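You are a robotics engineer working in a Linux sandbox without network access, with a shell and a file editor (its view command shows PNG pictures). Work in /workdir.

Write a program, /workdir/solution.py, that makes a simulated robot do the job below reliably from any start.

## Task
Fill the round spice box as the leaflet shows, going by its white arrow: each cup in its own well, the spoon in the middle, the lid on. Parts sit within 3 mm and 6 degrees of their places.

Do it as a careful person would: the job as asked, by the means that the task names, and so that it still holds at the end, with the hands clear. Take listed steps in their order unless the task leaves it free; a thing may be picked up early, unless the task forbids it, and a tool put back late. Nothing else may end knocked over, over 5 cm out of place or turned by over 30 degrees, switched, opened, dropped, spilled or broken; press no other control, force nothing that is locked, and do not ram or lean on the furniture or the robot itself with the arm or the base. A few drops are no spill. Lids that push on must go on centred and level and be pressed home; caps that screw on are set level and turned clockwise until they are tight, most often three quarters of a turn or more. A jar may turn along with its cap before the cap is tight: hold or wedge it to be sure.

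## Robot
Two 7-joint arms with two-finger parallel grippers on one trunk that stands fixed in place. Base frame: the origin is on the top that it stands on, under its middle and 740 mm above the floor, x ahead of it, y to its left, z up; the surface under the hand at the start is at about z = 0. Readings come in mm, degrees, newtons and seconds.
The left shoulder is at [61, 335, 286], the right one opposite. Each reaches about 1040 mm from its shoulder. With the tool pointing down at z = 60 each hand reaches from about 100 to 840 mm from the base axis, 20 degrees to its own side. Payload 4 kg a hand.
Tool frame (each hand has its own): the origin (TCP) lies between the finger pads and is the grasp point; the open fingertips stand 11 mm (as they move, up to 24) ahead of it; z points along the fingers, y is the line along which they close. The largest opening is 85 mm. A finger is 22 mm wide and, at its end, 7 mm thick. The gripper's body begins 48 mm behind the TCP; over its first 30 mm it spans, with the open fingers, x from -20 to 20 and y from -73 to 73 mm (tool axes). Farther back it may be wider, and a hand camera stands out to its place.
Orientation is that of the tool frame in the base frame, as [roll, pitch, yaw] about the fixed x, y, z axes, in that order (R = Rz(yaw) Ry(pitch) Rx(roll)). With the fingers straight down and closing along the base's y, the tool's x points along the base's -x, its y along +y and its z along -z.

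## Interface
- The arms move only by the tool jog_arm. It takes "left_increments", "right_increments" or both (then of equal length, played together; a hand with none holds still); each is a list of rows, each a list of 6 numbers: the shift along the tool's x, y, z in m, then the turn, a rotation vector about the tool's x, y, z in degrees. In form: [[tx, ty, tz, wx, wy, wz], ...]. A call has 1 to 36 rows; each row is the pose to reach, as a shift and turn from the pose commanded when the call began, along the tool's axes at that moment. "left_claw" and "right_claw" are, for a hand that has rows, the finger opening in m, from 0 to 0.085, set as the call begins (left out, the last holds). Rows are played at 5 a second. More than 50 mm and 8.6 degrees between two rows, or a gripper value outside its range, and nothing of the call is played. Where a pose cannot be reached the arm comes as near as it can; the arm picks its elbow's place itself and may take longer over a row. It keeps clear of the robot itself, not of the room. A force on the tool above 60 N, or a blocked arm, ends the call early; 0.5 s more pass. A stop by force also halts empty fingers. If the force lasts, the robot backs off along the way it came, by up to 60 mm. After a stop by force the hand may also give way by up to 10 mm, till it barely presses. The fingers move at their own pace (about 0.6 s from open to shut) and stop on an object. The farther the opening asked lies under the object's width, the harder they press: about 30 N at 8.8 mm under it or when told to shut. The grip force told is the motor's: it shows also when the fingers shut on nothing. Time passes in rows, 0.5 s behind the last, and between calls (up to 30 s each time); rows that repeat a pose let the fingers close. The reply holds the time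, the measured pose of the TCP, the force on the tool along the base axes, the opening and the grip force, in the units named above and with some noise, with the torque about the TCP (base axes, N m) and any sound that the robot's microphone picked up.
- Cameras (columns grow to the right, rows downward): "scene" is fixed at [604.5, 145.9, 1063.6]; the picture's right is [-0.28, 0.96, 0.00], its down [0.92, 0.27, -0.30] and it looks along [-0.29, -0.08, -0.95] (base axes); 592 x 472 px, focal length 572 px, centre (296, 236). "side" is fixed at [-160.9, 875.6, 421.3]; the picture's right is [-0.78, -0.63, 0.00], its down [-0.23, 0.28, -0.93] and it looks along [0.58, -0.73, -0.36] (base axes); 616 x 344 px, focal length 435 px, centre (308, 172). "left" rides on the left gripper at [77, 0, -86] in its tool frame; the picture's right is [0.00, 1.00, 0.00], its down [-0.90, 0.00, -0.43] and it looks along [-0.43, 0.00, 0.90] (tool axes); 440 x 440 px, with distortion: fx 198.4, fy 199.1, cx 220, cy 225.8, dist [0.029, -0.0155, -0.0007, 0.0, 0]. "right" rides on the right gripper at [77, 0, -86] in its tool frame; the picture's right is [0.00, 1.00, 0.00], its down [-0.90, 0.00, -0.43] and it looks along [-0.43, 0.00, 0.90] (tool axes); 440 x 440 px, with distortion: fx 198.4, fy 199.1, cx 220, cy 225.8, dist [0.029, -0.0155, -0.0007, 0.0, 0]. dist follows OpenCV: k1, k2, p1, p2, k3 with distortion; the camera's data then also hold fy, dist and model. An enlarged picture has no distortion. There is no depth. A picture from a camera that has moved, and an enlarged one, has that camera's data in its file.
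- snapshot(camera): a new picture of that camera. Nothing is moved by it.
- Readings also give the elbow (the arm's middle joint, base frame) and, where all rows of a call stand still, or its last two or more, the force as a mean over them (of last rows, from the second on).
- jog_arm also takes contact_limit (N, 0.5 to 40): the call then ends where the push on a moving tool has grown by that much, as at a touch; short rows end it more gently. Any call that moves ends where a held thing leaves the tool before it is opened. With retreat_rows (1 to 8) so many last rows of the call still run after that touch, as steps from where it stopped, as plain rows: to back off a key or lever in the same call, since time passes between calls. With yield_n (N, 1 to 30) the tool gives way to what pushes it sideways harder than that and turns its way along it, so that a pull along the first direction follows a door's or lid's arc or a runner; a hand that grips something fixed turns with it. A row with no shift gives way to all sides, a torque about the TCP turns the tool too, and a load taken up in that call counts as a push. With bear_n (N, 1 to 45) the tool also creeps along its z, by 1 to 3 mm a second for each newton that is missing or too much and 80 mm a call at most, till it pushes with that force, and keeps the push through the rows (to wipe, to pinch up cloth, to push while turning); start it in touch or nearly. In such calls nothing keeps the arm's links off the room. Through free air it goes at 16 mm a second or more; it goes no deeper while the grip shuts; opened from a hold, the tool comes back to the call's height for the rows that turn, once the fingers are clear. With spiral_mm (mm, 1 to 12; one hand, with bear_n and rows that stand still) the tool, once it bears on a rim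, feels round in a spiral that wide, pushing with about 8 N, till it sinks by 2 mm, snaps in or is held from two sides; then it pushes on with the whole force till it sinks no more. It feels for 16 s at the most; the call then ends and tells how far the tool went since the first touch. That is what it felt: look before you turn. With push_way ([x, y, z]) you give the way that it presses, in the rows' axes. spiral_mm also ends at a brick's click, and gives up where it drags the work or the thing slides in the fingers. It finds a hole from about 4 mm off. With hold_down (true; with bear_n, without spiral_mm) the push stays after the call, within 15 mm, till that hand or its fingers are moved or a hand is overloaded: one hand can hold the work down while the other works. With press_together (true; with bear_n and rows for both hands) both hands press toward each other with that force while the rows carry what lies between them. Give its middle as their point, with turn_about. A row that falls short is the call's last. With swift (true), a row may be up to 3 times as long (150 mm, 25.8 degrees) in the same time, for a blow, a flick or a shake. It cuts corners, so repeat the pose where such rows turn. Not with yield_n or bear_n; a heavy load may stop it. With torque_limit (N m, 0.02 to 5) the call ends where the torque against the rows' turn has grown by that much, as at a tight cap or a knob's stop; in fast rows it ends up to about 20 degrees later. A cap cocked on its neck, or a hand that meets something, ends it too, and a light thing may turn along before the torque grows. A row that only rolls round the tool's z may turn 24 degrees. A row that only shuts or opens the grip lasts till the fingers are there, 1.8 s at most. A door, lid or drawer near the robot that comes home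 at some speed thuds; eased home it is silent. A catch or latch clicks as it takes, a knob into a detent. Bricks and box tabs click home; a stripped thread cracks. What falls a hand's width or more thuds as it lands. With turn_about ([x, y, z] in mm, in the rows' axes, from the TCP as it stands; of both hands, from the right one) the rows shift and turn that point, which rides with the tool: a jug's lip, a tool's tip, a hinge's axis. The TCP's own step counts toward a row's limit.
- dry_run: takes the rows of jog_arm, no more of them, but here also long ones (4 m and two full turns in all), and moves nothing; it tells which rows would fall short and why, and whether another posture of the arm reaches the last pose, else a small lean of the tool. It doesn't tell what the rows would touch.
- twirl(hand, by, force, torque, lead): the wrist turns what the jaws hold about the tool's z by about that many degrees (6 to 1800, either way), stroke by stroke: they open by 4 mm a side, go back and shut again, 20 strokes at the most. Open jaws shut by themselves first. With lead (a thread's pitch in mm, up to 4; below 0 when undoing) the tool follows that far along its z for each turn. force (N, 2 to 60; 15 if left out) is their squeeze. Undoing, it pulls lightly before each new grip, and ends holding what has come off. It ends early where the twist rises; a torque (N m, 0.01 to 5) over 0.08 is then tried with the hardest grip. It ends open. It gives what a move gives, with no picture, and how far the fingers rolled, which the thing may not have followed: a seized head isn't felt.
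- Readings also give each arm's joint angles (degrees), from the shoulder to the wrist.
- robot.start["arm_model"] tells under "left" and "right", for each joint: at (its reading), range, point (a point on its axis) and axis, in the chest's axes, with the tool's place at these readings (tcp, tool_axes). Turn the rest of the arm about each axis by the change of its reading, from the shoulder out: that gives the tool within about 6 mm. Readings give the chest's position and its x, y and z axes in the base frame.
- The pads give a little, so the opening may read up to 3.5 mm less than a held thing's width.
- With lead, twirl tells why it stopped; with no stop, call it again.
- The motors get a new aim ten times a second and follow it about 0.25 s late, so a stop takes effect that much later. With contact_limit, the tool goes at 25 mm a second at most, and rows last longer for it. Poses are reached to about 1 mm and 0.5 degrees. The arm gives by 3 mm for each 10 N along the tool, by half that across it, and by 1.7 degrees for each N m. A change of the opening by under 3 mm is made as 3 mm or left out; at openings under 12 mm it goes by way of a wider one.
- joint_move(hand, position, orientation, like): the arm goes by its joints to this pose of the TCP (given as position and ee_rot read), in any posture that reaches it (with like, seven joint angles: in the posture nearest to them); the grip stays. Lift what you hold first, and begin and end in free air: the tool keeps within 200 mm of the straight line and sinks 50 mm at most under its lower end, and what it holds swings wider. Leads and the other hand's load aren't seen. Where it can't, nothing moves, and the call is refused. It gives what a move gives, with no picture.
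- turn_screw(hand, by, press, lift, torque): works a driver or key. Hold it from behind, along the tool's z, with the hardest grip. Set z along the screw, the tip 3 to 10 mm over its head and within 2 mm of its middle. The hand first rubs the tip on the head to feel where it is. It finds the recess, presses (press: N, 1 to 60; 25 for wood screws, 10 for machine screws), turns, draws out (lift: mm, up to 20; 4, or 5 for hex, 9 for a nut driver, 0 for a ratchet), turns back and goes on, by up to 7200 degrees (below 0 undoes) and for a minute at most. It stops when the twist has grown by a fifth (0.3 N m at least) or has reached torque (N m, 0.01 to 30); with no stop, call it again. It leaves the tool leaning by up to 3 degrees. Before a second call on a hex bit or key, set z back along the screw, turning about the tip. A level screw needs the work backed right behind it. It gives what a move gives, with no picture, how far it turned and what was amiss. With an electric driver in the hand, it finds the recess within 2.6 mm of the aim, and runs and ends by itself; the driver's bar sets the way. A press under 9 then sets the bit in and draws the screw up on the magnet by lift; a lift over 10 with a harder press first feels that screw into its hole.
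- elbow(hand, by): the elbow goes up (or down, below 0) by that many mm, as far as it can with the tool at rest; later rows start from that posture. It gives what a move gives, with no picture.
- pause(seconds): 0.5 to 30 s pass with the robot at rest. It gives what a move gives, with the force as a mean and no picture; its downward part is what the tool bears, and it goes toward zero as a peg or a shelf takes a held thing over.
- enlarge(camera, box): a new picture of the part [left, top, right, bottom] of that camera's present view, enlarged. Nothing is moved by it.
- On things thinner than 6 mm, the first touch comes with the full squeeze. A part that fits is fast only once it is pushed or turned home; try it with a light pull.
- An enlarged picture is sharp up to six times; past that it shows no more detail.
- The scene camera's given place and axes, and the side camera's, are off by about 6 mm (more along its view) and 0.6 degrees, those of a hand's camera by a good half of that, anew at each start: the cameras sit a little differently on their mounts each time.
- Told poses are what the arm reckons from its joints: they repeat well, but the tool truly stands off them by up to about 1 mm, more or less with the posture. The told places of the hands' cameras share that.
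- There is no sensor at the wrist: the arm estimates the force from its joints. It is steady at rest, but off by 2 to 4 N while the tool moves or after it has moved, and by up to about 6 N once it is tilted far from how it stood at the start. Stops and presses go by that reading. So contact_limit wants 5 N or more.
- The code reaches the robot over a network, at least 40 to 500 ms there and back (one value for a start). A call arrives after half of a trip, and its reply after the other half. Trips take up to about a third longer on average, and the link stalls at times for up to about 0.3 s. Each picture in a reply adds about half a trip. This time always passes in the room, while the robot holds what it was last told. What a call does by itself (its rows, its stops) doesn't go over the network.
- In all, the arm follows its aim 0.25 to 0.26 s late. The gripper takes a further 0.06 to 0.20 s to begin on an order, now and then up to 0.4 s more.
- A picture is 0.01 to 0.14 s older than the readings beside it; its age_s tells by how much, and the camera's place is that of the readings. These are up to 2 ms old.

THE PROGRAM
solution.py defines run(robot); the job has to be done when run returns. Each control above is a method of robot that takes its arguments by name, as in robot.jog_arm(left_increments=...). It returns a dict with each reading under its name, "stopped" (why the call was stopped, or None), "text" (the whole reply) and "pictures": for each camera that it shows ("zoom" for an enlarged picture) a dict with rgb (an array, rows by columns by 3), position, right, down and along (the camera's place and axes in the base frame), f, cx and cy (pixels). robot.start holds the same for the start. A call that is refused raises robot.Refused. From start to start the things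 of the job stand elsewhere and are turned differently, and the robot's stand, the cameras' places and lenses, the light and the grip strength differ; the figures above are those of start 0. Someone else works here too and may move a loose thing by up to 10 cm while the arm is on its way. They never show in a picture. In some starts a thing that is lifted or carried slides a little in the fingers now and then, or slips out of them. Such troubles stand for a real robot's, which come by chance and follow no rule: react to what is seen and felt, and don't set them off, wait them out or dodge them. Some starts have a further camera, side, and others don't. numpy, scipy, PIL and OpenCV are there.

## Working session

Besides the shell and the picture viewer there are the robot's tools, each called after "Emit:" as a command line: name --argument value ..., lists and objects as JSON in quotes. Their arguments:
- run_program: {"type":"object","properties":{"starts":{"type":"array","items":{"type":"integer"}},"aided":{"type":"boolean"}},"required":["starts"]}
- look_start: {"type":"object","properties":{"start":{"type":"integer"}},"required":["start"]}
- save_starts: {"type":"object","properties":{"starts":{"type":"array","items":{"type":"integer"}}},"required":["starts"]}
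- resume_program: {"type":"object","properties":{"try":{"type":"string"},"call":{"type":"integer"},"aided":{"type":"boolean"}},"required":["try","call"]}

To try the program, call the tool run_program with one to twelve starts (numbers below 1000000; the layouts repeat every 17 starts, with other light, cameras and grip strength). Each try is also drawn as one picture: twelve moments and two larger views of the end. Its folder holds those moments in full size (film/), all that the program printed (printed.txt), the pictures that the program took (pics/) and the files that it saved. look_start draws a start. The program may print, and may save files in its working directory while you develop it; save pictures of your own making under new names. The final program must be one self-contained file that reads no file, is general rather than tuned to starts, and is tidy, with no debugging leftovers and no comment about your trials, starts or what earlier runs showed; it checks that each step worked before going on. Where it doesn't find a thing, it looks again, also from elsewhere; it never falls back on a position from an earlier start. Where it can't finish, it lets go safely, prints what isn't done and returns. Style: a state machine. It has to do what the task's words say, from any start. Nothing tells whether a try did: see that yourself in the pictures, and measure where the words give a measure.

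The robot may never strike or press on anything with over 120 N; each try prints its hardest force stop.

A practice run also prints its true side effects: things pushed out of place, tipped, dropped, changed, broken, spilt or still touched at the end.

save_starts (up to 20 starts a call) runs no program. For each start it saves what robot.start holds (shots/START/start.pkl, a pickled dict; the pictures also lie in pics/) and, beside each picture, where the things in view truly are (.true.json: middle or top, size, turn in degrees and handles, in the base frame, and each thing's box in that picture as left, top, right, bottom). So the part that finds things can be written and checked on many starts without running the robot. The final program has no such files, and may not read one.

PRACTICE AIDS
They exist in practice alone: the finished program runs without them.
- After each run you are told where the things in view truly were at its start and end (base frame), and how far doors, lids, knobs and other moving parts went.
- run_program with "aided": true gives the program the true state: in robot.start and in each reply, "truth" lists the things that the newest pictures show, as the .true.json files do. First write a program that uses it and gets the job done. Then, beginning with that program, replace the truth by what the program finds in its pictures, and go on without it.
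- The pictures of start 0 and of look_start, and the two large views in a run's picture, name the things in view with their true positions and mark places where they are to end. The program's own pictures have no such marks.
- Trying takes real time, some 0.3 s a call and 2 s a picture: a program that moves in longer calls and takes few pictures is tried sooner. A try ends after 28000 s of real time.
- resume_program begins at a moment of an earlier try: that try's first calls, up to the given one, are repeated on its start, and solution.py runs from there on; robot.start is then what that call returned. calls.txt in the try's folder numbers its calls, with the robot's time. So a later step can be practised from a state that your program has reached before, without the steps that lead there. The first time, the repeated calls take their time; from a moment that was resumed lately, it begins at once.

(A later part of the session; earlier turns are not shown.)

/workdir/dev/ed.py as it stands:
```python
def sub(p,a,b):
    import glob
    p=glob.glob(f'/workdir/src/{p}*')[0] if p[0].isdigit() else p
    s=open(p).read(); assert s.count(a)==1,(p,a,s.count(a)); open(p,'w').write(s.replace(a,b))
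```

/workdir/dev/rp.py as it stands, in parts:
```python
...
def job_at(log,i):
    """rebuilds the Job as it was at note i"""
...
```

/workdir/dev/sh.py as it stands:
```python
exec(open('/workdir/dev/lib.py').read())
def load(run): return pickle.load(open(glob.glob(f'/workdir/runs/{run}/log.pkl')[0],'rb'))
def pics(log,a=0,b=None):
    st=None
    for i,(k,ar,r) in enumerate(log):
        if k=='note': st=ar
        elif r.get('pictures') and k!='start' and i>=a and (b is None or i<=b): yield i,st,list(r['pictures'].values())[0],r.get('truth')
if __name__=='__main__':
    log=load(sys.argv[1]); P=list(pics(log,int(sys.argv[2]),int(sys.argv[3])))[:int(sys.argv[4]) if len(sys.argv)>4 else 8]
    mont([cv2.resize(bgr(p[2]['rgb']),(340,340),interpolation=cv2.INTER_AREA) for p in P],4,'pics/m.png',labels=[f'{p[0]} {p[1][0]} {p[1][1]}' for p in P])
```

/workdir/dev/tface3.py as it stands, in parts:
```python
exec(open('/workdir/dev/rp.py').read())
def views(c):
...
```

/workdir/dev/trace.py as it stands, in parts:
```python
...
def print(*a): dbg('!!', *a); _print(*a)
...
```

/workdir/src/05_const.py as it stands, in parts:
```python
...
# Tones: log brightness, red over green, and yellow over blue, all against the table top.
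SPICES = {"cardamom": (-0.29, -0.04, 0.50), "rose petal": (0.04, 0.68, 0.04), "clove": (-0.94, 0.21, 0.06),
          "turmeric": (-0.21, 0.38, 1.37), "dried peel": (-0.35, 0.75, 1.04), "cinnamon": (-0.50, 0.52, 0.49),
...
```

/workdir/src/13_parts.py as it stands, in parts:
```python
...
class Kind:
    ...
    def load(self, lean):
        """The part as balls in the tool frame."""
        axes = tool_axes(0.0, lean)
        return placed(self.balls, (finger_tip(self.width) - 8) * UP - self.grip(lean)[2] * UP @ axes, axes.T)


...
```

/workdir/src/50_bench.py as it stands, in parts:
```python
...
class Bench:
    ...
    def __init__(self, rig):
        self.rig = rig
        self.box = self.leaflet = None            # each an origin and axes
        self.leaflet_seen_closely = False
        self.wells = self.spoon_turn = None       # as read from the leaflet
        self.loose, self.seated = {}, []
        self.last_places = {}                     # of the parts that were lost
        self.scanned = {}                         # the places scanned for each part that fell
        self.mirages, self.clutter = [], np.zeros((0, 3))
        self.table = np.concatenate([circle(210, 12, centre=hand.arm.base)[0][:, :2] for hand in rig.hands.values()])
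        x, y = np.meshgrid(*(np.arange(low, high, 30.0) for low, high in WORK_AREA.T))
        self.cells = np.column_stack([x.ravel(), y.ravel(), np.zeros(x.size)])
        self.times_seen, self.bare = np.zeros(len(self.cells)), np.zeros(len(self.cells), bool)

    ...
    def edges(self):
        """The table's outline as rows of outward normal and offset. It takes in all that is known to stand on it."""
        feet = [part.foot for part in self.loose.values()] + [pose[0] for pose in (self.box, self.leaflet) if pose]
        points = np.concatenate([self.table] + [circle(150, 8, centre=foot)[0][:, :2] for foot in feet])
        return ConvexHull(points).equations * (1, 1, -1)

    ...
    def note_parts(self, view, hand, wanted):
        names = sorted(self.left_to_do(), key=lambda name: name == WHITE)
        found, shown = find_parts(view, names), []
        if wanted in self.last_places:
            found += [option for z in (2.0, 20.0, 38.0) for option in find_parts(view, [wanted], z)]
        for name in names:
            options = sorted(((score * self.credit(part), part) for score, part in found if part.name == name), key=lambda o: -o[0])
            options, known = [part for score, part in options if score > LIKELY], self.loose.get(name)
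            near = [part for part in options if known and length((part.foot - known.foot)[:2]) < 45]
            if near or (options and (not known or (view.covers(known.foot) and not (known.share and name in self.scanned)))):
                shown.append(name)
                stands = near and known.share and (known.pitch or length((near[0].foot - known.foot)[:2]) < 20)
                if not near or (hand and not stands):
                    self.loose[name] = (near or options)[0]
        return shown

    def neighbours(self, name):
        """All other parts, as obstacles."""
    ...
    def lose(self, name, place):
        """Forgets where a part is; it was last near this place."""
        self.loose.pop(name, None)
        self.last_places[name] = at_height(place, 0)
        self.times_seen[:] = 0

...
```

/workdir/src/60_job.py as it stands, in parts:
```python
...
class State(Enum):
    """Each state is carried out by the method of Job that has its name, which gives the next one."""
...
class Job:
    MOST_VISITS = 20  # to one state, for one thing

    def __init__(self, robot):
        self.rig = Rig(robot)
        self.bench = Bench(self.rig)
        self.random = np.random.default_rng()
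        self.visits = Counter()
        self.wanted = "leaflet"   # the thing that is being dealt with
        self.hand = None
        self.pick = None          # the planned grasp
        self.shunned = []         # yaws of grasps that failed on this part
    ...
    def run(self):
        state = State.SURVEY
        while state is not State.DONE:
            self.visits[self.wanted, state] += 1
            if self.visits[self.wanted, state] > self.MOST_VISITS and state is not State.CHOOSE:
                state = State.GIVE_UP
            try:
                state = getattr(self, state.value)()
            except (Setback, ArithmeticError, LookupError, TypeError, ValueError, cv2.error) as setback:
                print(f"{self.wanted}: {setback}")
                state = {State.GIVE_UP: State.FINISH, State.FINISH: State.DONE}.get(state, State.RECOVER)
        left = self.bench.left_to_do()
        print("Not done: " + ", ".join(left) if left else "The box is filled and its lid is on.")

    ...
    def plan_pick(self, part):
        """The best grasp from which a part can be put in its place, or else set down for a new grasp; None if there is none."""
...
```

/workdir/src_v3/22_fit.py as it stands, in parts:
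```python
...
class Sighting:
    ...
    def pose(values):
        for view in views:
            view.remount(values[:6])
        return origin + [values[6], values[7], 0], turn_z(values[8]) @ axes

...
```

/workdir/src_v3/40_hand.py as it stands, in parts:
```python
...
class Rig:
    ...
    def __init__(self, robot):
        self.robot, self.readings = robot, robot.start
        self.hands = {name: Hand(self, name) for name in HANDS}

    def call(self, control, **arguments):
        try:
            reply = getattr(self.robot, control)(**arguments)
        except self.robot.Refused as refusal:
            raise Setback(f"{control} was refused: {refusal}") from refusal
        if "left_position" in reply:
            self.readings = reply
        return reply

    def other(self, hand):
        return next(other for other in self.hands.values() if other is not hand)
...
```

View /workdir/runs/033_start368/film.png

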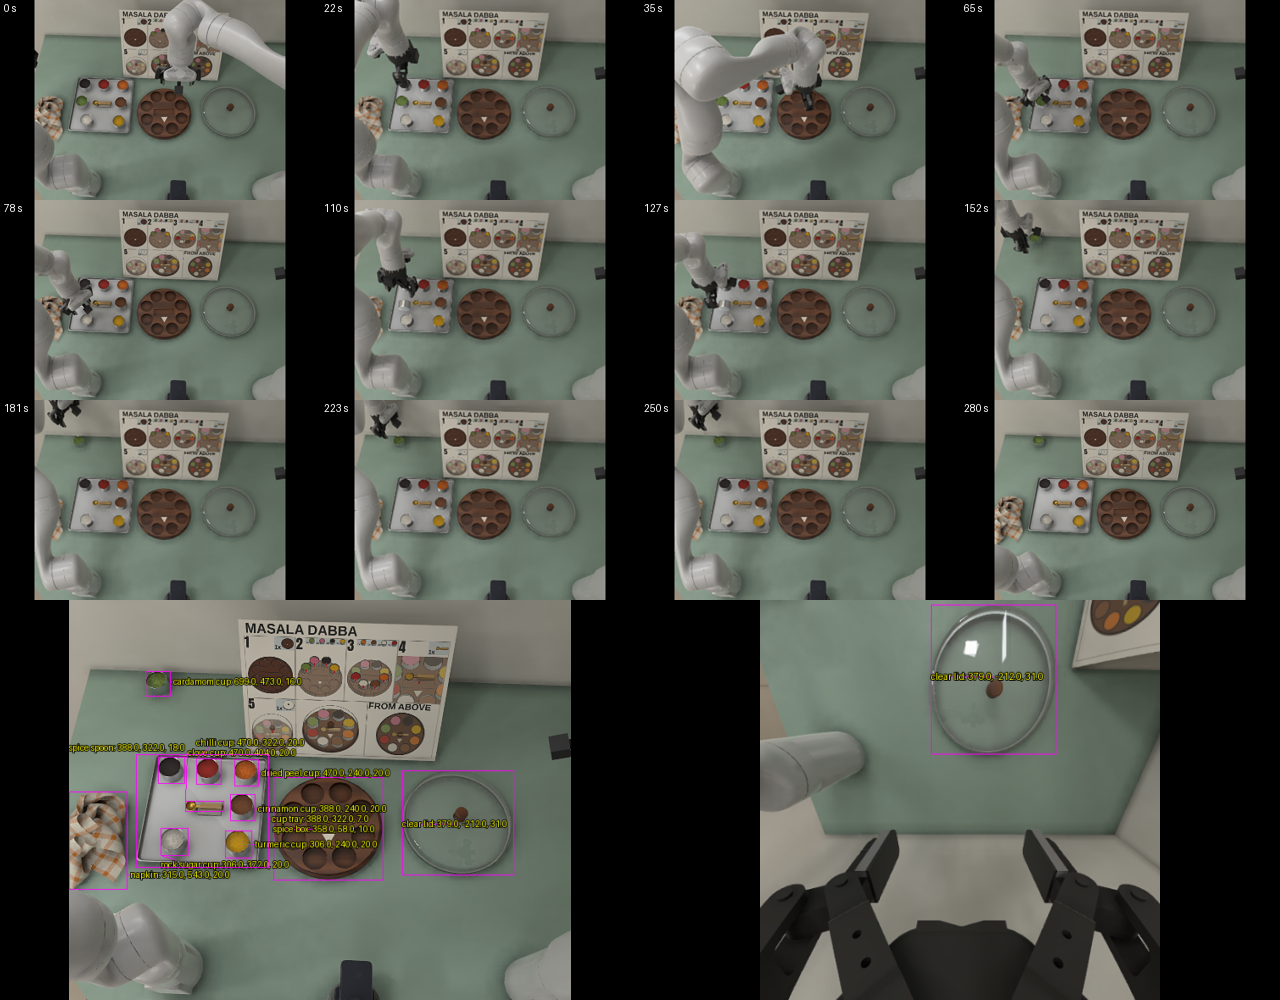

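```bash
cd /workdir && export OMP_NUM_THREADS=1 && cat > /tmp/e.py <<'E'
exec(open('/workdir/dev/ed.py').read())
sub('50','''        self.last_places = {}                     # of the parts that were lost
''','''        self.first_places = {}                    # of the parts that were never lost
        self.last_places = {}                     # of the parts that were lost
''')
sub('50','''It takes in all that is known to stand on it."""
        feet = [part.foot for part in self.loose.values()] + [pose[0] for pose in (self.box, self.leaflet) if pose]
''','''It takes in the room round the things as they were laid out."""
        feet = [*self.first_places.values(), *(pose[0] for pose in (self.box, self.leaflet) if pose)]
''')
sub('50','''                    self.loose[name] = (near or options)[0]
''','''                    self.loose[name] = (near or options)[0]
                if name not in self.last_places:
                    self.first_places.setdefault(name, self.loose[name].foot)
''')
sub('50','''        self.loose.pop(name, None)
        self.last_places''','''        self.loose.pop(name, None)
        self.first_places.pop(name, None)
        self.last_places''')
sub('40','''        self.robot, self.readings = robot, robot.start
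''','''        self.robot, self.readings, self.knocks = robot, robot.start, 0
''')
sub('40','''            self.readings = reply
        return reply
''','''            self.readings = reply
        self.knocks += any(words in (reply.get("stopped") or "") for words in ("passed its limit", "was blocked"))
        return reply
''')
sub('60','''    MOST_VISITS = 20  # to one state, for one thing
''','''    MOST_VISITS = 20  # to one state, for one thing
    MOST_KNOCKS = 3
''')
sub('60','''            if self.visits[self.wanted, state] > self.MOST_VISITS and state is not State.CHOOSE:
                state = State.GIVE_UP
''','''            hopeless = self.visits[self.wanted, state] > self.MOST_VISITS or self.rig.knocks > self.MOST_KNOCKS
            if hopeless and state not in (State.CHOOSE, State.FINISH):
                state = State.GIVE_UP
''')
E
python /tmp/e.py; grep -h "stopped:" runs/0[23]*/out.txt | sed 's/.*stopped: //; s/[0-9]\+/N/g; s/left\|right/H/g' | sort | uniq -c | sort -rn | cut -c1-220
cat > /tmp/t1.py <<'E'
exec(open('/workdir/dev/rp.py').read())
log=load('033_start368')
j=job_at(log,82); p=j.bench.loose['cardamom']; j.bench.first_places={n:q.foot for n,q in j.bench.loose.items() if n!='cardamom'}
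print(j.bench.edges().round(1).tolist())
pk=j.plan_pick(p); print(pk and (pk.grasp,pk.lean,pk.crowding,pk.cost))
E
python /tmp/t1.py
```

```text
     48 stopped in row N (H hand): the held thing H the tool; the commanded pose is now the measured one
     11 stopped (H hand): the force on the tool passed its limit at N N (the readings are from after the stop); the commanded pose is now the measured one
      3 stopped in row N (H hand): it sank and bears again, or is held from two sides; the commanded pose is now the measured one
      2 stopped in row N (H hand): the arm was blocked (hand on something outside); the commanded pose is now the measured one
      1 stopped (H hand): the arm was blocked (hand on something outside); the commanded pose is now the measured one
[[0.1, -1.0, 543.4], [-0.0, 1.0, 629.8], [-1.0, -0.0, 150.0], [1.0, 0.0, 726.2], [1.0, -0.0, 715.1], [-0.3, -1.0, 506.1], [-1.0, 0.3, 230.4], [-0.7, 0.7, 393.8], [-0.4, 0.9, 498.1], [-0.6, 0.8, 440.7], [-1.0, -0.3, 230.2], [-0.7, -0.7, 393.7]]
(array([688.56, 475.68,  38.9 , 350.01,  42.  ]), 42, np.float64(9.076201332137448), np.float64(85.19548854675496))
```

```bash
cd /workdir && grep -l "was blocked" runs/0*/out.txt; cat dev/sum.py; rm -rf src_v4; cp -r src src_v4; cat src/*.py dev/trace.py > solution.py; df -h . | tail -1; du -sh runs
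```

```text
runs/033_start368/out.txt
import sys,glob,re
for d in sorted(glob.glob(f'/workdir/runs/{sys.argv[1]}_*'),key=lambda d:int(d.split('start')[1])):
    L=open(d+'/out.txt').read().splitlines(); ev=[]
    from collections import Counter
    c=Counter(); last=''
    for l in L:
        m=re.match(r'(\d+) t=(\d+) cpu=([\d.]+) (.*?) (survey|search|scan|calibrate|approach|inspect|grasp|carry|align|seat|release|verify|set_down|recover|give_up|finish)',l)
        if m:
            c[m[4],m[5]]+=1; last=m[1]
            if float(m[3])>14: ev.append(f'slow {m[4]} {m[5]} {m[3]}')
        if l.startswith('!!') and 'is filled' not in l: ev.append(f'[{last}]'+re.sub(r'stopped in row \d+ \(\w+ hand\): |; the commanded.*','',l[3:])[:110])
    rep=[f'{a} {b}x{n}' for (a,b),n in c.items() if (n>1 and b in('approach','align','calibrate')) or b in('search','scan')]
    print(d.split('/')[-1],'OK' if L and 'is filled' in L[-1] else 'FAIL','|',', '.join(rep),'|',' ; '.join(ev))
/dev/vda        252G   17G   66G  20% /
14G	runs
```

Emit:
run_program --starts '[106,107,108,109,110,111,112,113,114,115,116,117]'

```text
start 106: the program ran to its end; ended at 415 s after 232 calls; force stops 0; side effects: none; picture: runs/034_start106/film.png
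truly, at the start (base frame, mm): spice box middle [371.0, -49.0, 10.0], turned -95.0 degrees; turmeric cup middle [138.0, 134.0, 16.0], turned -60.0 degrees; clove cup middle [470.0, 304.0, 20.0], turned -90.0 degrees; rose petal cup middle [164.0, 254.0, 16.0], turned -98.0 degrees; cardamom cup middle [405.0, 304.0, 20.0], turned -94.0 degrees; chilli cup middle [470.0, 222.0, 20.0], turned -90.0 degrees; rock sugar cup middle [312.0, 195.0, 20.0], turned -104.0 degrees; cinnamon cup middle [388.0, 140.0, 20.0], turned -90.0 degrees; dried peel cup middle [470.0, 140.0, 20.0], turned -90.0 degrees; spice spoon middle [388.0, 222.0, 18.0], turned -90.0 degrees; clear lid middle [371.0, -311.0, 31.0], turned -95.0 degrees; spice box leaflet middle [620.0, -48.0, 133.0], turned -90.0 degrees; cup tray middle [388.0, 222.0, 7.0], turned -90.0 degrees; napkin middle [315.0, 443.0, 20.0], its own corners [[324.0, 457.0, 1.0], [218.0, 387.0, 3.0], [215.0, 483.0, 8.0], [319.0, 418.0, 54.0]], 19% lying open
truly, at the end (base frame, mm): spice box middle [372.0, -49.0, 10.0], turned -95.0 degrees; turmeric cup middle [396.0, -123.0, 24.0], turned 36.0 degrees; clove cup middle [441.0, -84.0, 24.0], turned -106.0 degrees; rose petal cup middle [446.0, -24.0, 24.0], turned 62.0 degrees; cardamom cup middle [407.0, 21.0, 24.0], turned -124.0 degrees; chilli cup middle [347.0, 25.0, 24.0], turned -88.0 degrees; rock sugar cup middle [302.0, -13.0, 24.0], turned -148.0 degrees; cinnamon cup middle [298.0, -72.0, 24.0], turned -92.0 degrees; dried peel cup middle [336.0, -118.0, 24.0], turned -130.0 degrees; spice spoon middle [372.0, -49.0, 22.0], turned -94.0 degrees; clear lid middle [372.0, -48.0, 43.0], turned -50.0 degrees; napkin middle [315.0, 443.0, 20.0], its own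 corners [[324.0, 457.0, 1.0], [218.0, 387.0, 3.0], [215.0, 483.0, 8.0], [319.0, 418.0, 54.0]], 19% lying open; cup tray middle [388.0, 222.0, 7.0], turned -90.0 degrees
The box is filled and its lid is on.

start 107: the program ran to its end; ended at 412 s after 236 calls; force stops 0; side effects: none; picture: runs/034_start107/film.png
truly, at the start (base frame, mm): spice box middle [377.0, -48.0, 10.0], turned -88.0 degrees; turmeric cup middle [170.0, 120.0, 16.0], turned -54.0 degrees; clove cup middle [470.0, 304.0, 20.0], turned -90.0 degrees; rose petal cup middle [177.0, 315.0, 16.0], turned 73.0 degrees; cardamom cup middle [388.0, 304.0, 20.0], turned -90.0 degrees; chilli cup middle [439.0, 230.0, 20.0], turned -90.0 degrees; rock sugar cup middle [306.0, 222.0, 20.0], turned -90.0 degrees; cinnamon cup middle [400.0, 132.0, 20.0], turned 148.0 degrees; dried peel cup middle [470.0, 140.0, 20.0], turned -90.0 degrees; spice spoon middle [388.0, 222.0, 18.0], turned -90.0 degrees; clear lid middle [359.0, -317.0, 31.0], turned -87.0 degrees; spice box leaflet middle [620.0, -48.0, 133.0], turned -90.0 degrees; napkin middle [315.0, 443.0, 20.0], its own corners [[324.0, 457.0, 1.0], [218.0, 387.0, 3.0], [215.0, 483.0, 8.0], [319.0, 418.0, 54.0]], 19% lying open; cup tray middle [388.0, 222.0, 7.0], turned -90.0 degrees; letter tray middle [598.0, 417.0, -168.0], turned -90.0 degrees
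truly, at the end (base frame, mm): spice box middle [377.0, -48.0, 10.0], turned -87.0 degrees; turmeric cup middle [410.0, -119.0, 24.0], turned 42.0 degrees; clove cup middle [450.0, -75.0, 24.0], turned -106.0 degrees; rose petal cup middle [447.0, -15.0, 24.0], turned -152.0 degrees; cardamom cup middle [403.0, 25.0, 24.0], turned -124.0 degrees; chilli cup middle [343.0, 22.0, 24.0], turned -76.0 degrees; rock sugar cup middle [303.0, -21.0, 24.0], turned -132.0 degrees; cinnamon cup middle [306.0, -81.0, 24.0], turned 148.0 degrees; dried peel cup middle [351.0, -122.0, 24.0], turned -120.0 degrees; spice spoon middle [377.0, -48.0, 22.0], turned -87.0 degrees; clear lid middle [376.0, -48.0, 43.0], turned -44.0 degrees; napkin middle [315.0, 443.0, 20.0], its own corners [[324.0, 457.0, 1.0], [218.0, 387.0, 3.0], [215.0, 483.0, 8.0], [319.0, 418.0, 54.0]], 19% lying open; cup tray middle [388.0, 222.0, 7.0], turned -90.0 degrees
The box is filled and its lid is on.

start 108: the program ran to its end; ended at 532 s after 260 calls; force stops 0; side effects: none; picture: runs/034_start108/film.png
truly, at the start (base frame, mm): spice box middle [374.0, -144.0, 10.0], turned -49.0 degrees; turmeric cup middle [-16.0, -101.0, 16.0], turned 115.0 degrees; clove cup middle [188.0, 194.0, 20.0], turned -45.0 degrees; rose petal cup middle [-106.0, 14.0, 16.0], turned -35.0 degrees; cardamom cup middle [130.0, 136.0, 20.0], turned -45.0 degrees; chilli cup middle [247.0, 148.0, 20.0], turned -28.0 degrees; rock sugar cup middle [130.0, 20.0, 20.0], turned -45.0 degrees; cinnamon cup middle [246.0, 20.0, 20.0], turned -45.0 degrees; dried peel cup middle [304.0, 78.0, 20.0], turned -45.0 degrees; spice spoon middle [188.0, 78.0, 18.0], turned -45.0 degrees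; clear lid middle [570.0, -304.0, 31.0], turned -45.0 degrees; spice box leaflet middle [543.0, 51.0, 133.0], turned -45.0 degrees; cup tray middle [188.0, 78.0, 7.0], turned -45.0 degrees
truly, at the end (base frame, mm): spice box middle [374.0, -144.0, 10.0], turned -49.0 degrees; turmeric cup middle [443.0, -178.0, 24.0], turned 12.0 degrees; clove cup middle [448.0, -120.0, 24.0], turned -31.0 degrees; rose petal cup middle [409.0, -75.0, 24.0], turned -35.0 degrees; cardamom cup middle [349.0, -71.0, 24.0], turned -10.0 degrees; chilli cup middle [304.0, -109.0, 24.0], turned 42.0 degrees; rock sugar cup middle [299.0, -169.0, 24.0], turned -119.0 degrees; cinnamon cup middle [338.0, -214.0, 24.0], turned -49.0 degrees; dried peel cup middle [398.0, -218.0, 24.0], turned -87.0 degrees; spice spoon middle [373.0, -144.0, 22.0], turned -49.0 degrees; clear lid middle [373.0, -144.0, 43.0], turned -10.0 degrees
rose petal: joint_move was refused: it found no way there; nothing moved
The box is filled and its lid is on.

start 109: the program ran to its end; ended at 531 s after 265 calls; force stops 0; side effects: none; picture: runs/034_start109/film.png
truly, at the start (base frame, mm): spice box middle [374.0, -53.0, 10.0], turned -97.0 degrees; turmeric cup middle [306.0, 140.0, 20.0], turned -90.0 degrees; clove cup middle [470.0, 304.0, 20.0], turned -90.0 degrees; rose petal cup middle [176.0, 358.0, 16.0], turned -173.0 degrees; cardamom cup middle [388.0, 304.0, 20.0], turned -90.0 degrees; chilli cup middle [470.0, 222.0, 20.0], turned -90.0 degrees; rock sugar cup middle [298.0, 270.0, 20.0], turned -150.0 degrees; cinnamon cup middle [404.0, 125.0, 20.0], turned -10.0 degrees; dried peel cup middle [470.0, 140.0, 20.0], turned -90.0 degrees; spice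 spoon middle [388.0, 222.0, 18.0], turned -90.0 degrees; clear lid middle [386.0, -315.0, 31.0], turned -88.0 degrees; spice box leaflet middle [632.0, -29.0, 133.0], turned -90.0 degrees; cup tray middle [388.0, 222.0, 7.0], turned -90.0 degrees; napkin middle [315.0, 443.0, 20.0], its own corners [[324.0, 457.0, 1.0], [218.0, 387.0, 3.0], [215.0, 483.0, 8.0], [319.0, 418.0, 54.0]], 19% lying open
truly, at the end (base frame, mm): spice box middle [374.0, -53.0, 10.0], turned -97.0 degrees; turmeric cup middle [394.0, -128.0, 24.0], turned -112.0 degrees; clove cup middle [442.0, -91.0, 24.0], turned -83.0 degrees; rose petal cup middle [449.0, -32.0, 24.0], turned -68.0 degrees; cardamom cup middle [412.0, 15.0, 24.0], turned -124.0 degrees; chilli cup middle [353.0, 22.0, 24.0], turned -128.0 degrees; rock sugar cup middle [306.0, -15.0, 24.0], turned -112.0 degrees; cinnamon cup middle [298.0, -74.0, 24.0], turned 11.0 degrees; dried peel cup middle [335.0, -121.0, 24.0], turned -130.0 degrees; spice spoon middle [374.0, -54.0, 22.0], turned -97.0 degrees; clear lid middle [374.0, -53.0, 43.0], turned -42.0 degrees; napkin middle [315.0, 443.0, 20.0], its own corners [[324.0, 457.0, 1.0], [218.0, 387.0, 3.0], [215.0, 483.0, 8.0], [319.0, 418.0, 54.0]], 19% lying open; cup tray middle [388.0, 222.0, 7.0], turned -90.0 degrees
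cinnamon: stopped in row 7 (left hand): the held thing left the tool; the commanded pose is now the measured one
The box is filled and its lid is on.

start 110: the program ran to its end; ended at 536 s after 248 calls; force stops 0; side effects: none; picture: runs/034_start110/film.png
truly, at the start (base frame, mm): spice box middle [356.0, -75.0, 10.0], turned -90.0 degrees; turmeric cup middle [153.0, 259.0, 16.0], turned -34.0 degrees; clove cup middle [465.0, 316.0, 20.0], turned -91.0 degrees; rose petal cup middle [301.0, 318.0, 20.0], turned -91.0 degrees; cardamom cup middle [383.0, 317.0, 20.0], turned -91.0 degrees; chilli cup middle [464.0, 234.0, 20.0], turned -91.0 degrees; rock sugar cup middle [300.0, 236.0, 20.0], turned -91.0 degrees; cinnamon cup middle [382.0, 139.0, 20.0], turned -144.0 degrees; dried peel cup middle [463.0, 152.0, 20.0], turned -91.0 degrees; spice spoon middle [382.0, 235.0, 18.0], turned -91.0 degrees; clear lid middle [388.0, -318.0, 31.0], turned -90.0 degrees; spice box leaflet middle [631.0, -33.0, 133.0], turned -91.0 degrees; napkin middle [315.0, 443.0, 20.0], its own corners [[324.0, 457.0, 1.0], [218.0, 387.0, 3.0], [215.0, 483.0, 8.0], [319.0, 418.0, 54.0]], 19% lying open; cup tray middle [382.0, 235.0, 7.0], turned -91.0 degrees
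truly, at the end (base frame, mm): spice box middle [357.0, -75.0, 10.0], turned -90.0 degrees; turmeric cup middle [387.0, -147.0, 24.0], turned 55.0 degrees; clove cup middle [428.0, -105.0, 24.0], turned -97.0 degrees; rose petal cup middle [428.0, -45.0, 24.0], turned 94.0 degrees; cardamom cup middle [386.0, -3.0, 24.0], turned -126.0 degrees; chilli cup middle [327.0, -3.0, 24.0], turned -147.0 degrees; rock sugar cup middle [284.0, -45.0, 24.0], turned -8.0 degrees; cinnamon cup middle [285.0, -105.0, 24.0], turned 143.0 degrees; dried peel cup middle [327.0, -148.0, 24.0], turned -141.0 degrees; spice spoon middle [357.0, -75.0, 22.0], turned -90.0 degrees; clear lid middle [356.0, -75.0, 43.0], turned -44.0 degrees; napkin middle [315.0, 443.0, 20.0], its own corners [[324.0, 457.0, 1.0], [218.0, 387.0, 3.0], [215.0, 483.0, 8.0], [319.0, 418.0, 54.0]], 19% lying open; cup tray middle [382.0, 235.0, 7.0], turned -91.0 degrees
The box is filled and its lid is on.

start 111: the program ran to its end; ended at 447 s after 247 calls; force stops 0; side effects: none; picture: runs/034_start111/film.png
truly, at the start (base frame, mm): spice box middle [303.0, -108.0, 10.0], turned -86.0 degrees; turmeric cup middle [36.0, 199.0, 16.0], turned 86.0 degrees; clove cup middle [416.0, 247.0, 20.0], turned -91.0 degrees; rose petal cup middle [175.0, 254.0, 16.0], turned -133.0 degrees; cardamom cup middle [352.0, 246.0, 20.0], turned 3.0 degrees; chilli cup middle [414.0, 165.0, 20.0], turned -91.0 degrees; rock sugar cup middle [274.0, 160.0, 20.0], turned 146.0 degrees; cinnamon cup middle [331.0, 85.0, 20.0], turned -91.0 degrees; dried peel cup middle [421.0, 67.0, 20.0], turned -162.0 degrees; spice spoon middle [332.0, 167.0, 18.0], turned -91.0 degrees;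 clear lid middle [338.0, -368.0, 31.0], turned -90.0 degrees; spice box leaflet middle [575.0, -84.0, 133.0], turned -90.0 degrees; cup tray middle [333.0, 167.0, 7.0], turned -91.0 degrees; napkin middle [265.0, 393.0, 20.0], its own corners [[274.0, 407.0, 1.0], [168.0, 337.0, 3.0], [165.0, 433.0, 8.0], [269.0, 368.0, 54.0]], 19% lying open
truly, at the end (base frame, mm): spice box middle [303.0, -108.0, 10.0], turned -86.0 degrees; turmeric cup middle [338.0, -178.0, 24.0], turned -148.0 degrees; clove cup middle [378.0, -132.0, 24.0], turned -87.0 degrees; rose petal cup middle [373.0, -73.0, 24.0], turned -124.0 degrees; cardamom cup middle [329.0, -34.0, 24.0], turned -27.0 degrees; chilli cup middle [269.0, -38.0, 24.0], turned -167.0 degrees; rock sugar cup middle [229.0, -82.0, 24.0], turned -172.0 degrees; cinnamon cup middle [234.0, -143.0, 24.0], turned 113.0 degrees; dried peel cup middle [278.0, -182.0, 24.0], turned -132.0 degrees; spice spoon middle [303.0, -105.0, 22.0], turned -87.0 degrees; clear lid middle [304.0, -108.0, 43.0], turned -26.0 degrees; napkin middle [265.0, 393.0, 20.0], its own corners [[274.0, 407.0, 1.0], [168.0, 337.0, 3.0], [165.0, 433.0, 8.0], [269.0, 368.0, 54.0]], 19% lying open; cup tray middle [333.0, 167.0, 7.0], turned -91.0 degrees
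The box is filled and its lid is on.

start 112: the program ran to its end; ended at 436 s after 242 calls; force stops 0; side effects: none; picture: runs/034_start112/film.png
truly, at the start (base frame, mm): spice box middle [302.0, -145.0, 10.0], turned -92.0 degrees; turmeric cup middle [256.0, 40.0, 20.0], turned -90.0 degrees; clove cup middle [420.0, 204.0, 20.0], turned -90.0 degrees; rose petal cup middle [162.0, 190.0, 16.0], turned -29.0 degrees; cardamom cup middle [339.0, 219.0, 20.0], turned -93.0 degrees; chilli cup middle [420.0, 122.0, 20.0], turned -90.0 degrees; rock sugar cup middle [177.0, 95.0, 16.0], turned -67.0 degrees; cinnamon cup middle [338.0, 40.0, 20.0], turned -90.0 degrees; dried peel cup middle [420.0, 40.0, 20.0], turned -90.0 degrees; spice spoon middle [338.0, 122.0, 18.0], turned -90.0 degrees; clear lid middle [324.0, -406.0, 31.0], turned -91.0 degrees; spice box leaflet middle [570.0, -148.0, 133.0], turned -90.0 degrees; cup tray middle [338.0, 122.0, 7.0], turned -90.0 degrees; napkin middle [265.0, 343.0, 20.0], its own corners [[274.0, 357.0, 1.0], [168.0, 287.0, 3.0], [165.0, 383.0, 8.0], [269.0, 318.0, 54.0]], 19% lying open
truly, at the end (base frame, mm): spice box middle [302.0, -145.0, 10.0], turned -92.0 degrees; turmeric cup middle [330.0, -218.0, 24.0], turned -74.0 degrees; clove cup middle [373.0, -178.0, 24.0], turned -98.0 degrees; rose petal cup middle [375.0, -118.0, 24.0], turned 2.0 degrees; cardamom cup middle [335.0, -74.0, 24.0], turned -128.0 degrees; chilli cup middle [276.0, -71.0, 24.0], turned -86.0 degrees; rock sugar cup middle [232.0, -112.0, 24.0], turned -63.0 degrees; cinnamon cup middle [228.0, -172.0, 24.0], turned -44.0 degrees; dried peel cup middle [270.0, -216.0, 24.0], turned 72.0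 degrees; spice spoon middle [302.0, -144.0, 22.0], turned -93.0 degrees; clear lid middle [303.0, -145.0, 43.0], turned -25.0 degrees; napkin middle [265.0, 343.0, 20.0], its own corners [[274.0, 357.0, 1.0], [168.0, 287.0, 3.0], [165.0, 383.0, 8.0], [269.0, 318.0, 54.0]], 19% lying open; cup tray middle [338.0, 122.0, 7.0], turned -90.0 degrees
The box is filled and its lid is on.

start 113: the program ran to its end; ended at 449 s after 248 calls; force stops 0; side effects: none; picture: runs/034_start113/film.png
truly, at the start (base frame, mm): spice box middle [358.0, 58.0, 10.0], turned -86.0 degrees; turmeric cup middle [306.0, 240.0, 20.0], turned -90.0 degrees; clove cup middle [470.0, 404.0, 20.0], turned -90.0 degrees; rose petal cup middle [128.0, 455.0, 16.0], turned 115.0 degrees; cardamom cup middle [388.0, 404.0, 20.0], turned -90.0 degrees; chilli cup middle [470.0, 322.0, 20.0], turned -90.0 degrees; rock sugar cup middle [306.0, 372.0, 20.0], turned 176.0 degrees; cinnamon cup middle [388.0, 240.0, 20.0], turned -90.0 degrees; dried peel cup middle [470.0, 240.0, 20.0], turned -90.0 degrees; spice spoon middle [388.0, 322.0, 18.0], turned -90.0 degrees; clear lid middle [379.0, -212.0, 31.0], turned -81.0 degrees; napkin middle [315.0, 543.0, 20.0], its own corners [[324.0, 557.0, 1.0], [218.0, 487.0, 3.0], [215.0, 583.0, 8.0], [319.0, 518.0, 54.0]], 19% lying open; cup tray middle [388.0, 322.0, 7.0], turned -90.0 degrees; spice box leaflet middle [621.0, 35.0, 133.0], turned -90.0 degrees
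truly, at the end (base frame, mm): spice box middle [358.0, 58.0, 10.0], turned -86.0 degrees; turmeric cup middle [393.0, -12.0, 24.0], turned -91.0 degrees; clove cup middle [432.0, 33.0, 24.0], turned -136.0 degrees; rose petal cup middle [428.0, 93.0, 24.0], turned 36.0 degrees; cardamom cup middle [382.0, 133.0, 24.0], turned -137.0 degrees; chilli cup middle [323.0, 128.0, 24.0], turned -106.0 degrees; rock sugar cup middle [284.0, 82.0, 24.0], turned 96.0 degrees; cinnamon cup middle [288.0, 23.0, 24.0], turned -174.0 degrees; dried peel cup middle [333.0, -17.0, 24.0], turned -130.0 degrees; spice spoon middle [358.0, 58.0, 22.0], turned -85.0 degrees; clear lid middle [358.0, 58.0, 43.0], turned -55.0 degrees; napkin middle [315.0, 543.0, 20.0], its own corners [[324.0, 557.0, 1.0], [218.0, 487.0, 3.0], [215.0, 583.0, 8.0], [319.0, 518.0, 54.0]], 19% lying open; cup tray middle [388.0, 322.0, 7.0], turned -90.0 degrees
The box is filled and its lid is on.

start 114: the program ran to its end; ended at 440 s after 235 calls; force stops 0; side effects: none; picture: runs/034_start114/film.png
truly, at the start (base frame, mm): spice box middle [374.0, -51.0, 10.0], turned -86.0 degrees; turmeric cup middle [212.0, 179.0, 16.0], turned -154.0 degrees; clove cup middle [470.0, 304.0, 20.0], turned -90.0 degrees; rose petal cup middle [306.0, 304.0, 20.0], turned -90.0 degrees; cardamom cup middle [388.0, 304.0, 20.0], turned -90.0 degrees; chilli cup middle [485.0, 209.0, 20.0], turned -161.0 degrees; rock sugar cup middle [174.0, 258.0, 16.0], turned -160.0 degrees; cinnamon cup middle [388.0, 140.0, 20.0], turned -90.0 degrees; dried peel cup middle [470.0, 140.0, 20.0], turned -90.0 degrees; spice spoon middle [388.0, 222.0, 18.0], turned -90.0 degrees;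 clear lid middle [394.0, -314.0, 31.0], turned -92.0 degrees; spice box leaflet middle [627.0, -60.0, 133.0], turned -89.0 degrees; napkin middle [315.0, 443.0, 20.0], its own corners [[324.0, 457.0, 1.0], [218.0, 387.0, 3.0], [215.0, 483.0, 8.0], [319.0, 418.0, 54.0]], 19% lying open; cup tray middle [388.0, 222.0, 7.0], turned -90.0 degrees
truly, at the end (base frame, mm): spice box middle [374.0, -51.0, 10.0], turned -86.0 degrees; turmeric cup middle [410.0, -121.0, 24.0], turned -67.0 degrees; clove cup middle [448.0, -75.0, 24.0], turned -96.0 degrees; rose petal cup middle [444.0, -16.0, 24.0], turned -104.0 degrees; cardamom cup middle [398.0, 23.0, 24.0], turned -124.0 degrees; chilli cup middle [339.0, 18.0, 24.0], turned -157.0 degrees; rock sugar cup middle [300.0, -28.0, 24.0], turned 157.0 degrees; cinnamon cup middle [304.0, -86.0, 24.0], turned -175.0 degrees; dried peel cup middle [350.0, -125.0, 24.0], turned -130.0 degrees; spice spoon middle [374.0, -52.0, 22.0], turned -86.0 degrees; clear lid middle [373.0, -51.0, 43.0], turned -46.0 degrees; napkin middle [315.0, 443.0, 20.0], its own corners [[324.0, 457.0, 1.0], [218.0, 387.0, 3.0], [215.0, 483.0, 8.0], [319.0, 418.0, 54.0]], 19% lying open; cup tray middle [388.0, 222.0, 7.0], turned -90.0 degrees
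The box is filled and its lid is on.

start 115: the program ran to its end; ended at 440 s after 246 calls; force stops 0; side effects: none; picture: runs/034_start115/film.png
truly, at the start (base frame, mm): spice box middle [318.0, -2.0, 10.0], turned -89.0 degrees; turmeric cup middle [256.0, 190.0, 20.0], turned -90.0 degrees; clove cup middle [420.0, 354.0, 20.0], turned -90.0 degrees; rose petal cup middle [256.0, 354.0, 20.0], turned -90.0 degrees; cardamom cup middle [338.0, 354.0, 20.0], turned -90.0 degrees; chilli cup middle [395.0, 287.0, 20.0], turned 105.0 degrees; rock sugar cup middle [269.0, 282.0, 20.0], turned 148.0 degrees; cinnamon cup middle [338.0, 190.0, 20.0], turned -90.0 degrees; dried peel cup middle [420.0, 190.0, 20.0], turned -90.0 degrees; spice spoon middle [338.0, 272.0, 18.0], turned -90.0 degrees; clear lid middle [319.0, -257.0, 31.0], turned -90.0 degrees; spice box leaflet middle [570.0, 2.0, 133.0], turned -90.0 degrees; cup tray middle [338.0, 272.0, 7.0], turned -90.0 degrees; napkin middle [265.0, 493.0, 20.0], its own corners [[274.0, 507.0, 1.0], [168.0, 437.0, 3.0], [165.0, 533.0, 8.0], [269.0, 468.0, 54.0]], 19% lying open
truly, at the end (base frame, mm): spice box middle [318.0, -2.0, 10.0], turned -89.0 degrees; turmeric cup middle [349.0, -74.0, 24.0], turned -170.0 degrees; clove cup middle [391.0, -32.0, 24.0], turned -106.0 degrees; rose petal cup middle [390.0, 28.0, 24.0], turned -108.0 degrees; cardamom cup middle [348.0, 70.0, 24.0], turned -136.0 degrees; chilli cup middle [288.0, 69.0, 24.0], turned 109.0 degrees; rock sugar cup middle [246.0, 26.0, 24.0], turned 85.0 degrees; cinnamon cup middle [246.0, -32.0, 24.0], turned -174.0 degrees; dried peel cup middle [288.0, -75.0, 24.0], turned -130.0 degrees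; spice spoon middle [318.0, -3.0, 22.0], turned -89.0 degrees; clear lid middle [318.0, -3.0, 43.0], turned -52.0 degrees; napkin middle [265.0, 493.0, 20.0], its own corners [[274.0, 507.0, 1.0], [168.0, 437.0, 3.0], [165.0, 533.0, 8.0], [269.0, 468.0, 54.0]], 19% lying open; cup tray middle [338.0, 272.0, 7.0], turned -90.0 degrees
The box is filled and its lid is on.

start 116: the program ran to its end; ended at 639 s after 368 calls; force stops 0; side effects: spice rock sugar is still touched; picture: runs/034_start116/film.png
truly, at the start (base frame, mm): spice box middle [383.0, -155.0, 10.0], turned -88.0 degrees; turmeric cup middle [306.0, 40.0, 20.0], turned -90.0 degrees; clove cup middle [470.0, 204.0, 20.0], turned -90.0 degrees; rose petal cup middle [168.0, 263.0, 16.0], turned -67.0 degrees; cardamom cup middle [407.0, 202.0, 20.0], turned -84.0 degrees; chilli cup middle [449.0, 128.0, 20.0], turned 24.0 degrees; rock sugar cup middle [85.0, 231.0, 16.0], turned 44.0 degrees; cinnamon cup middle [388.0, 40.0, 20.0], turned -90.0 degrees; dried peel cup middle [470.0, 40.0, 20.0], turned -90.0 degrees; spice spoon middle [388.0, 122.0, 18.0], turned -90.0 degrees; clear lid middle [371.0, -410.0, 31.0], turned -91.0 degrees; spice box leaflet middle [620.0, -148.0, 133.0], turned -90.0 degrees; cup tray middle [388.0, 122.0, 7.0], turned -90.0 degrees; napkin middle [315.0, 343.0, 20.0], its own corners [[324.0, 357.0, 1.0], [218.0, 287.0, 3.0], [215.0, 383.0, 8.0], [319.0, 318.0, 54.0]], 19% lying open
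truly, at the end (base frame, mm): spice box middle [383.0, -155.0, 10.0], turned -88.0 degrees; turmeric cup middle [415.0, -225.0, 24.0], turned -170.0 degrees; clove cup middle [456.0, -182.0, 24.0], turned -96.0 degrees; rose petal cup middle [454.0, -122.0, 24.0], turned 39.0 degrees; cardamom cup middle [411.0, -82.0, 24.0], turned -116.0 degrees; chilli cup middle [449.0, 128.0, 20.0], turned 24.0 degrees; rock sugar cup middle [60.0, 260.0, 24.0], turned -82.0 degrees; cinnamon cup middle [312.0, -187.0, 24.0], turned -80.0 degrees; dried peel cup middle [355.0, -228.0, 24.0], turned -150.0 degrees; spice spoon middle [388.0, 122.0, 18.0], turned -90.0 degrees; clear lid middle [371.0, -410.0, 31.0], turned -91.0 degrees; napkin middle [315.0, 343.0, 20.0], its own corners [[324.0, 357.0, 1.0], [218.0, 287.0, 3.0], [215.0, 383.0, 8.0], [319.0, 318.0, 54.0]], 19% lying open; cup tray middle [388.0, 122.0, 7.0], turned -90.0 degrees
rose petal: stopped in row 13 (left hand): the held thing left the tool; the commanded pose is now the measured one
dried peel: stopped in row 5 (right hand): the held thing left the tool; the commanded pose is now the measured one
rock sugar: stopped in row 7 (left hand): the held thing left the tool; the commanded pose is now the measured one
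rock sugar: it is not where it was seen
rock sugar: the left hand has no way to grasp it
rock sugar: the right hand has no way to grasp it
rock sugar: the left hand has no way to grasp it
rock sugar: the right hand has no way to grasp it
rock sugar: the left hand has no way to grasp it
rock sugar: the right hand has no way to grasp it
rock sugar: the left hand has no way to grasp it
rock sugar: the right hand has no way to grasp it
rock sugar: the left hand has no way to grasp it
rock sugar: the right hand has no way to grasp it
rock sugar: the left hand has no way to grasp it
rock sugar: the right hand has no way to grasp it
rock sugar: the left hand has no way to grasp it
rock sugar: the right hand has no way to grasp it
rock sugar: the left hand has no way to grasp it
rock sugar: the right hand has no way to grasp it
rock sugar: the left hand has no way to grasp it
rock sugar: the right hand has no way to grasp it
Not done: rock sugar, chilli, spoon, lid

start 117: the program ran to its end; ended at 491 s after 237 calls; force stops 0; side effects: none; picture: runs/034_start117/film.png
truly, at the start (base frame, mm): spice box middle [355.0, -65.0, 10.0], turned -93.0 degrees; turmeric cup middle [212.0, 98.0, 16.0], turned -99.0 degrees; clove cup middle [474.0, 317.0, 20.0], turned 13.0 degrees; rose petal cup middle [302.0, 292.0, 20.0], turned -160.0 degrees; cardamom cup middle [388.0, 304.0, 20.0], turned -90.0 degrees; chilli cup middle [441.0, 240.0, 20.0], turned -89.0 degrees; rock sugar cup middle [176.0, 271.0, 16.0], turned 146.0 degrees; cinnamon cup middle [388.0, 140.0, 20.0], turned -90.0 degrees; dried peel cup middle [470.0, 140.0, 20.0], turned -90.0 degrees; spice spoon middle [388.0, 222.0, 18.0], turned -90.0 degrees; clear lid middle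 [388.0, -318.0, 31.0], turned -90.0 degrees; spice box leaflet middle [620.0, -48.0, 133.0], turned -90.0 degrees; napkin middle [315.0, 443.0, 20.0], its own corners [[324.0, 457.0, 1.0], [218.0, 387.0, 3.0], [215.0, 483.0, 8.0], [319.0, 418.0, 54.0]], 19% lying open; cup tray middle [388.0, 222.0, 7.0], turned -90.0 degrees
truly, at the end (base frame, mm): spice box middle [355.0, -65.0, 10.0], turned -93.0 degrees; turmeric cup middle [381.0, -138.0, 24.0], turned -99.0 degrees; clove cup middle [426.0, -99.0, 24.0], turned 7.0 degrees; rose petal cup middle [429.0, -39.0, 24.0], turned 173.0 degrees; cardamom cup middle [389.0, 6.0, 24.0], turned -126.0 degrees; chilli cup middle [329.0, 9.0, 24.0], turned -85.0 degrees; rock sugar cup middle [285.0, -32.0, 24.0], turned 104.0 degrees; cinnamon cup middle [282.0, -91.0, 24.0], turned 174.0 degrees; dried peel cup middle [323.0, -135.0, 24.0], turned -120.0 degrees; spice spoon middle [355.0, -65.0, 22.0], turned -93.0 degrees; clear lid middle [355.0, -64.0, 43.0], turned -44.0 degrees; napkin middle [315.0, 443.0, 20.0], its own corners [[324.0, 457.0, 1.0], [218.0, 387.0, 3.0], [215.0, 483.0, 8.0], [319.0, 418.0, 54.0]], 19% lying open; cup tray middle [388.0, 222.0, 7.0], turned -90.0 degrees
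The box is filled and its lid is on.
```

```bash
cd /workdir && python dev/sum.py 034 | cut -c1-400; grep -v "^      \(fit_box\)" runs/034_start116/out.txt | cut -c1-150 | awk '/rock sugar approach/{f=1} f' | head -40; echo; grep -A16 "spoon inspect" runs/034_start111/out.txt | cut -c1-150
```

```text
034_start106 OK |  | 
034_start107 OK | rose petal approachx2 | 
034_start108 OK | rose petal searchx1, rose petal approachx2 | [71]rose petal: joint_move was refused: it found no way there; nothing moved
034_start109 OK | rose petal approachx2, cinnamon approachx3 | [191]cinnamon: the held thing left the tool
034_start110 OK | lid approachx2 | 
034_start111 OK | rose petal approachx2 | 
034_start112 OK | rose petal approachx2 | 
034_start113 OK | cardamom approachx2, turmeric approachx2 | 
034_start114 OK |  | 
034_start115 OK |  | 
034_start116 FAIL | rose petal approachx4, dried peel approachx3, rock sugar approachx20, rock sugar scanx10 | [70]rose petal: the held thing left the tool ; [208]dried peel: the held thing left the tool ; [295]rock sugar: the held thing left the tool ; [305]rock sugar: it is not where it was seen ; [333]rock sugar: the left hand has no way to grasp it ; [338]rock sugar: the right hand has no way 
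034_start117 OK |  | 
283 t=400 cpu=0.6 rock sugar approach [ 88.  224.7  40.  110.   32. ] lean 32 CUP crowd 6 cost 109
      measure at [ 84.7 231.1   0.5] d=[ 0.1  0.1 -0.1] rot=[ 0.1 -0.2 -0. ] share=0.80
286 t=400 cpu=0.3 rock sugar inspect [ 84.6 231.    0.5] yaw -147 pitch 0
      measure at [ 84.3 231.3   0.1] d=[0.  0.1 0.3] rot=[ 0.2 -0.1 -0. ] share=0.77
289 t=410 cpu=0.1 rock sugar grasp 
   # 297 jog_arm stopped: stopped in row 7 (left hand): the held thing left the tool; the commanded pose is now the measured one
295 t=413 cpu=1.0 rock sugar carry 
!! rock sugar: stopped in row 7 (left hand): the held thing left the tool; the commanded pose is now the measured one
298 t=415 cpu=0.9 rock sugar recover 
302 t=422 cpu=1.0 rock sugar approach [279.5 213.7  39.6 140.   12. ] lean 12 CUP crowd 7 cost 71
      measure at [277.7 217.9   3.1] d=[0.3 1.5 0.4] rot=[-0.1  0.1  0. ] share=0.18
      measure at [299.7 220.2   9. ] d=[-0.  -0.4 -1.3] rot=[-1.  -0.2 -0.8] share=0.24
305 t=426 cpu=3.8 rock sugar inspect 
!! rock sugar: it is not where it was seen
311 t=432 cpu=1.2 rock sugar recover 
      toppled [ 59.3 259.9  24.7] yaw 9 pitch 90 share 0.71
      openness yaw 9: -1.00
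      openness yaw 189: 0.00
315 t=463 cpu=7.7 rock sugar scan middle [ 59.3 259.9  24.7] yaw 189 pitch 90
333 t=463 cpu=0.5 rock sugar approach 
!! rock sugar: the left hand has no way to grasp it
334 t=463 cpu=1.5 rock sugar recover 
338 t=474 cpu=0.3 rock sugar approach 
!! rock sugar: the right hand has no way to grasp it
339 t=474 cpu=1.1 rock sugar recover 
342 t=477 cpu=1.3 rock sugar scan middle [-22.5 511.7  54.2] yaw 0 pitch 0
346 t=477 cpu=0.5 rock sugar approach 
!! rock sugar: the left hand has no way to grasp it
347 t=477 cpu=1.3 rock sugar recover 
351 t=481 cpu=0.5 rock sugar approach 
!! rock sugar: the right hand has no way to grasp it
352 t=481 cpu=0.9 rock sugar recover 
      toppled [ 56.6 260.5  20.3] yaw 8 pitch 91 share 0.72
      openness yaw 8: -1.00
      openness yaw 188: 0.00
355 t=493 cpu=8.4 rock sugar scan middle [ 56.6 260.5  20.3] yaw 188 pitch 89
369 t=493 cpu=0.5 rock sugar approach 
!! rock sugar: the left hand has no way to grasp it
370 t=493 cpu=1.2 rock sugar recover 
374 t=501 cpu=0.3 rock sugar approach 

288 t=377 cpu=0.4 spoon inspect [333.1 167.6  10.1] yaw 89 pitch -0
      measure at [333.1 167.6  10.4] d=[ 0. -0. -0.] rot=[ 0.1 -0.   0. ] share=0.96
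291 t=387 cpu=0.1 spoon grasp 
297 t=392 cpu=0.4 spoon carry 
      fit_box at [ 304.6 -106.9    0. ] d=[0.3 0.  0. ] rot=[ 0.  -0.   0.1] share=0.93
      held at [ 304.8 -110.    56.8] d=[2.6 0.7 3. ] rot=[-0.2 -1.   0.6]
300 t=392 cpu=0.6 spoon align 
303 t=399 cpu=0.0 spoon seat [-0.3  0.3  2.1] w 11.9
307 t=403 cpu=0.0 spoon release 
      fit_box at [ 304.6 -106.9    0.1] d=[-0.  -0.   0.1] rot=[ 0. -0. -0.] share=0.92
      measure at [ 304.6 -105.5   16. ] d=[ 0.   0.1 -0.2] rot=[ 0.1 -0.  -0. ] share=1.00
310 t=403 cpu=0.3 spoon verify 
316 t=413 cpu=1.0 lid approach [ 340.7 -370.5   70.7   80.1    0. ] lean 0 LID crowd 4 cost 63
      measure at [ 338.5 -368.4    0.1] d=[0.  0.1 0.1] rot=[-0. -0. -0.] share=0.77
319 t=413 cpu=0.3 lid inspect [ 338.3 -368.3    0.1] yaw 163 pitch 0
      measure at [ 338.1 -368.4   -0. ] d=[-0.  0.  0.] rot=[ 0. -0.  0.] share=0.82
322 t=423 cpu=0.1 lid grasp 
```

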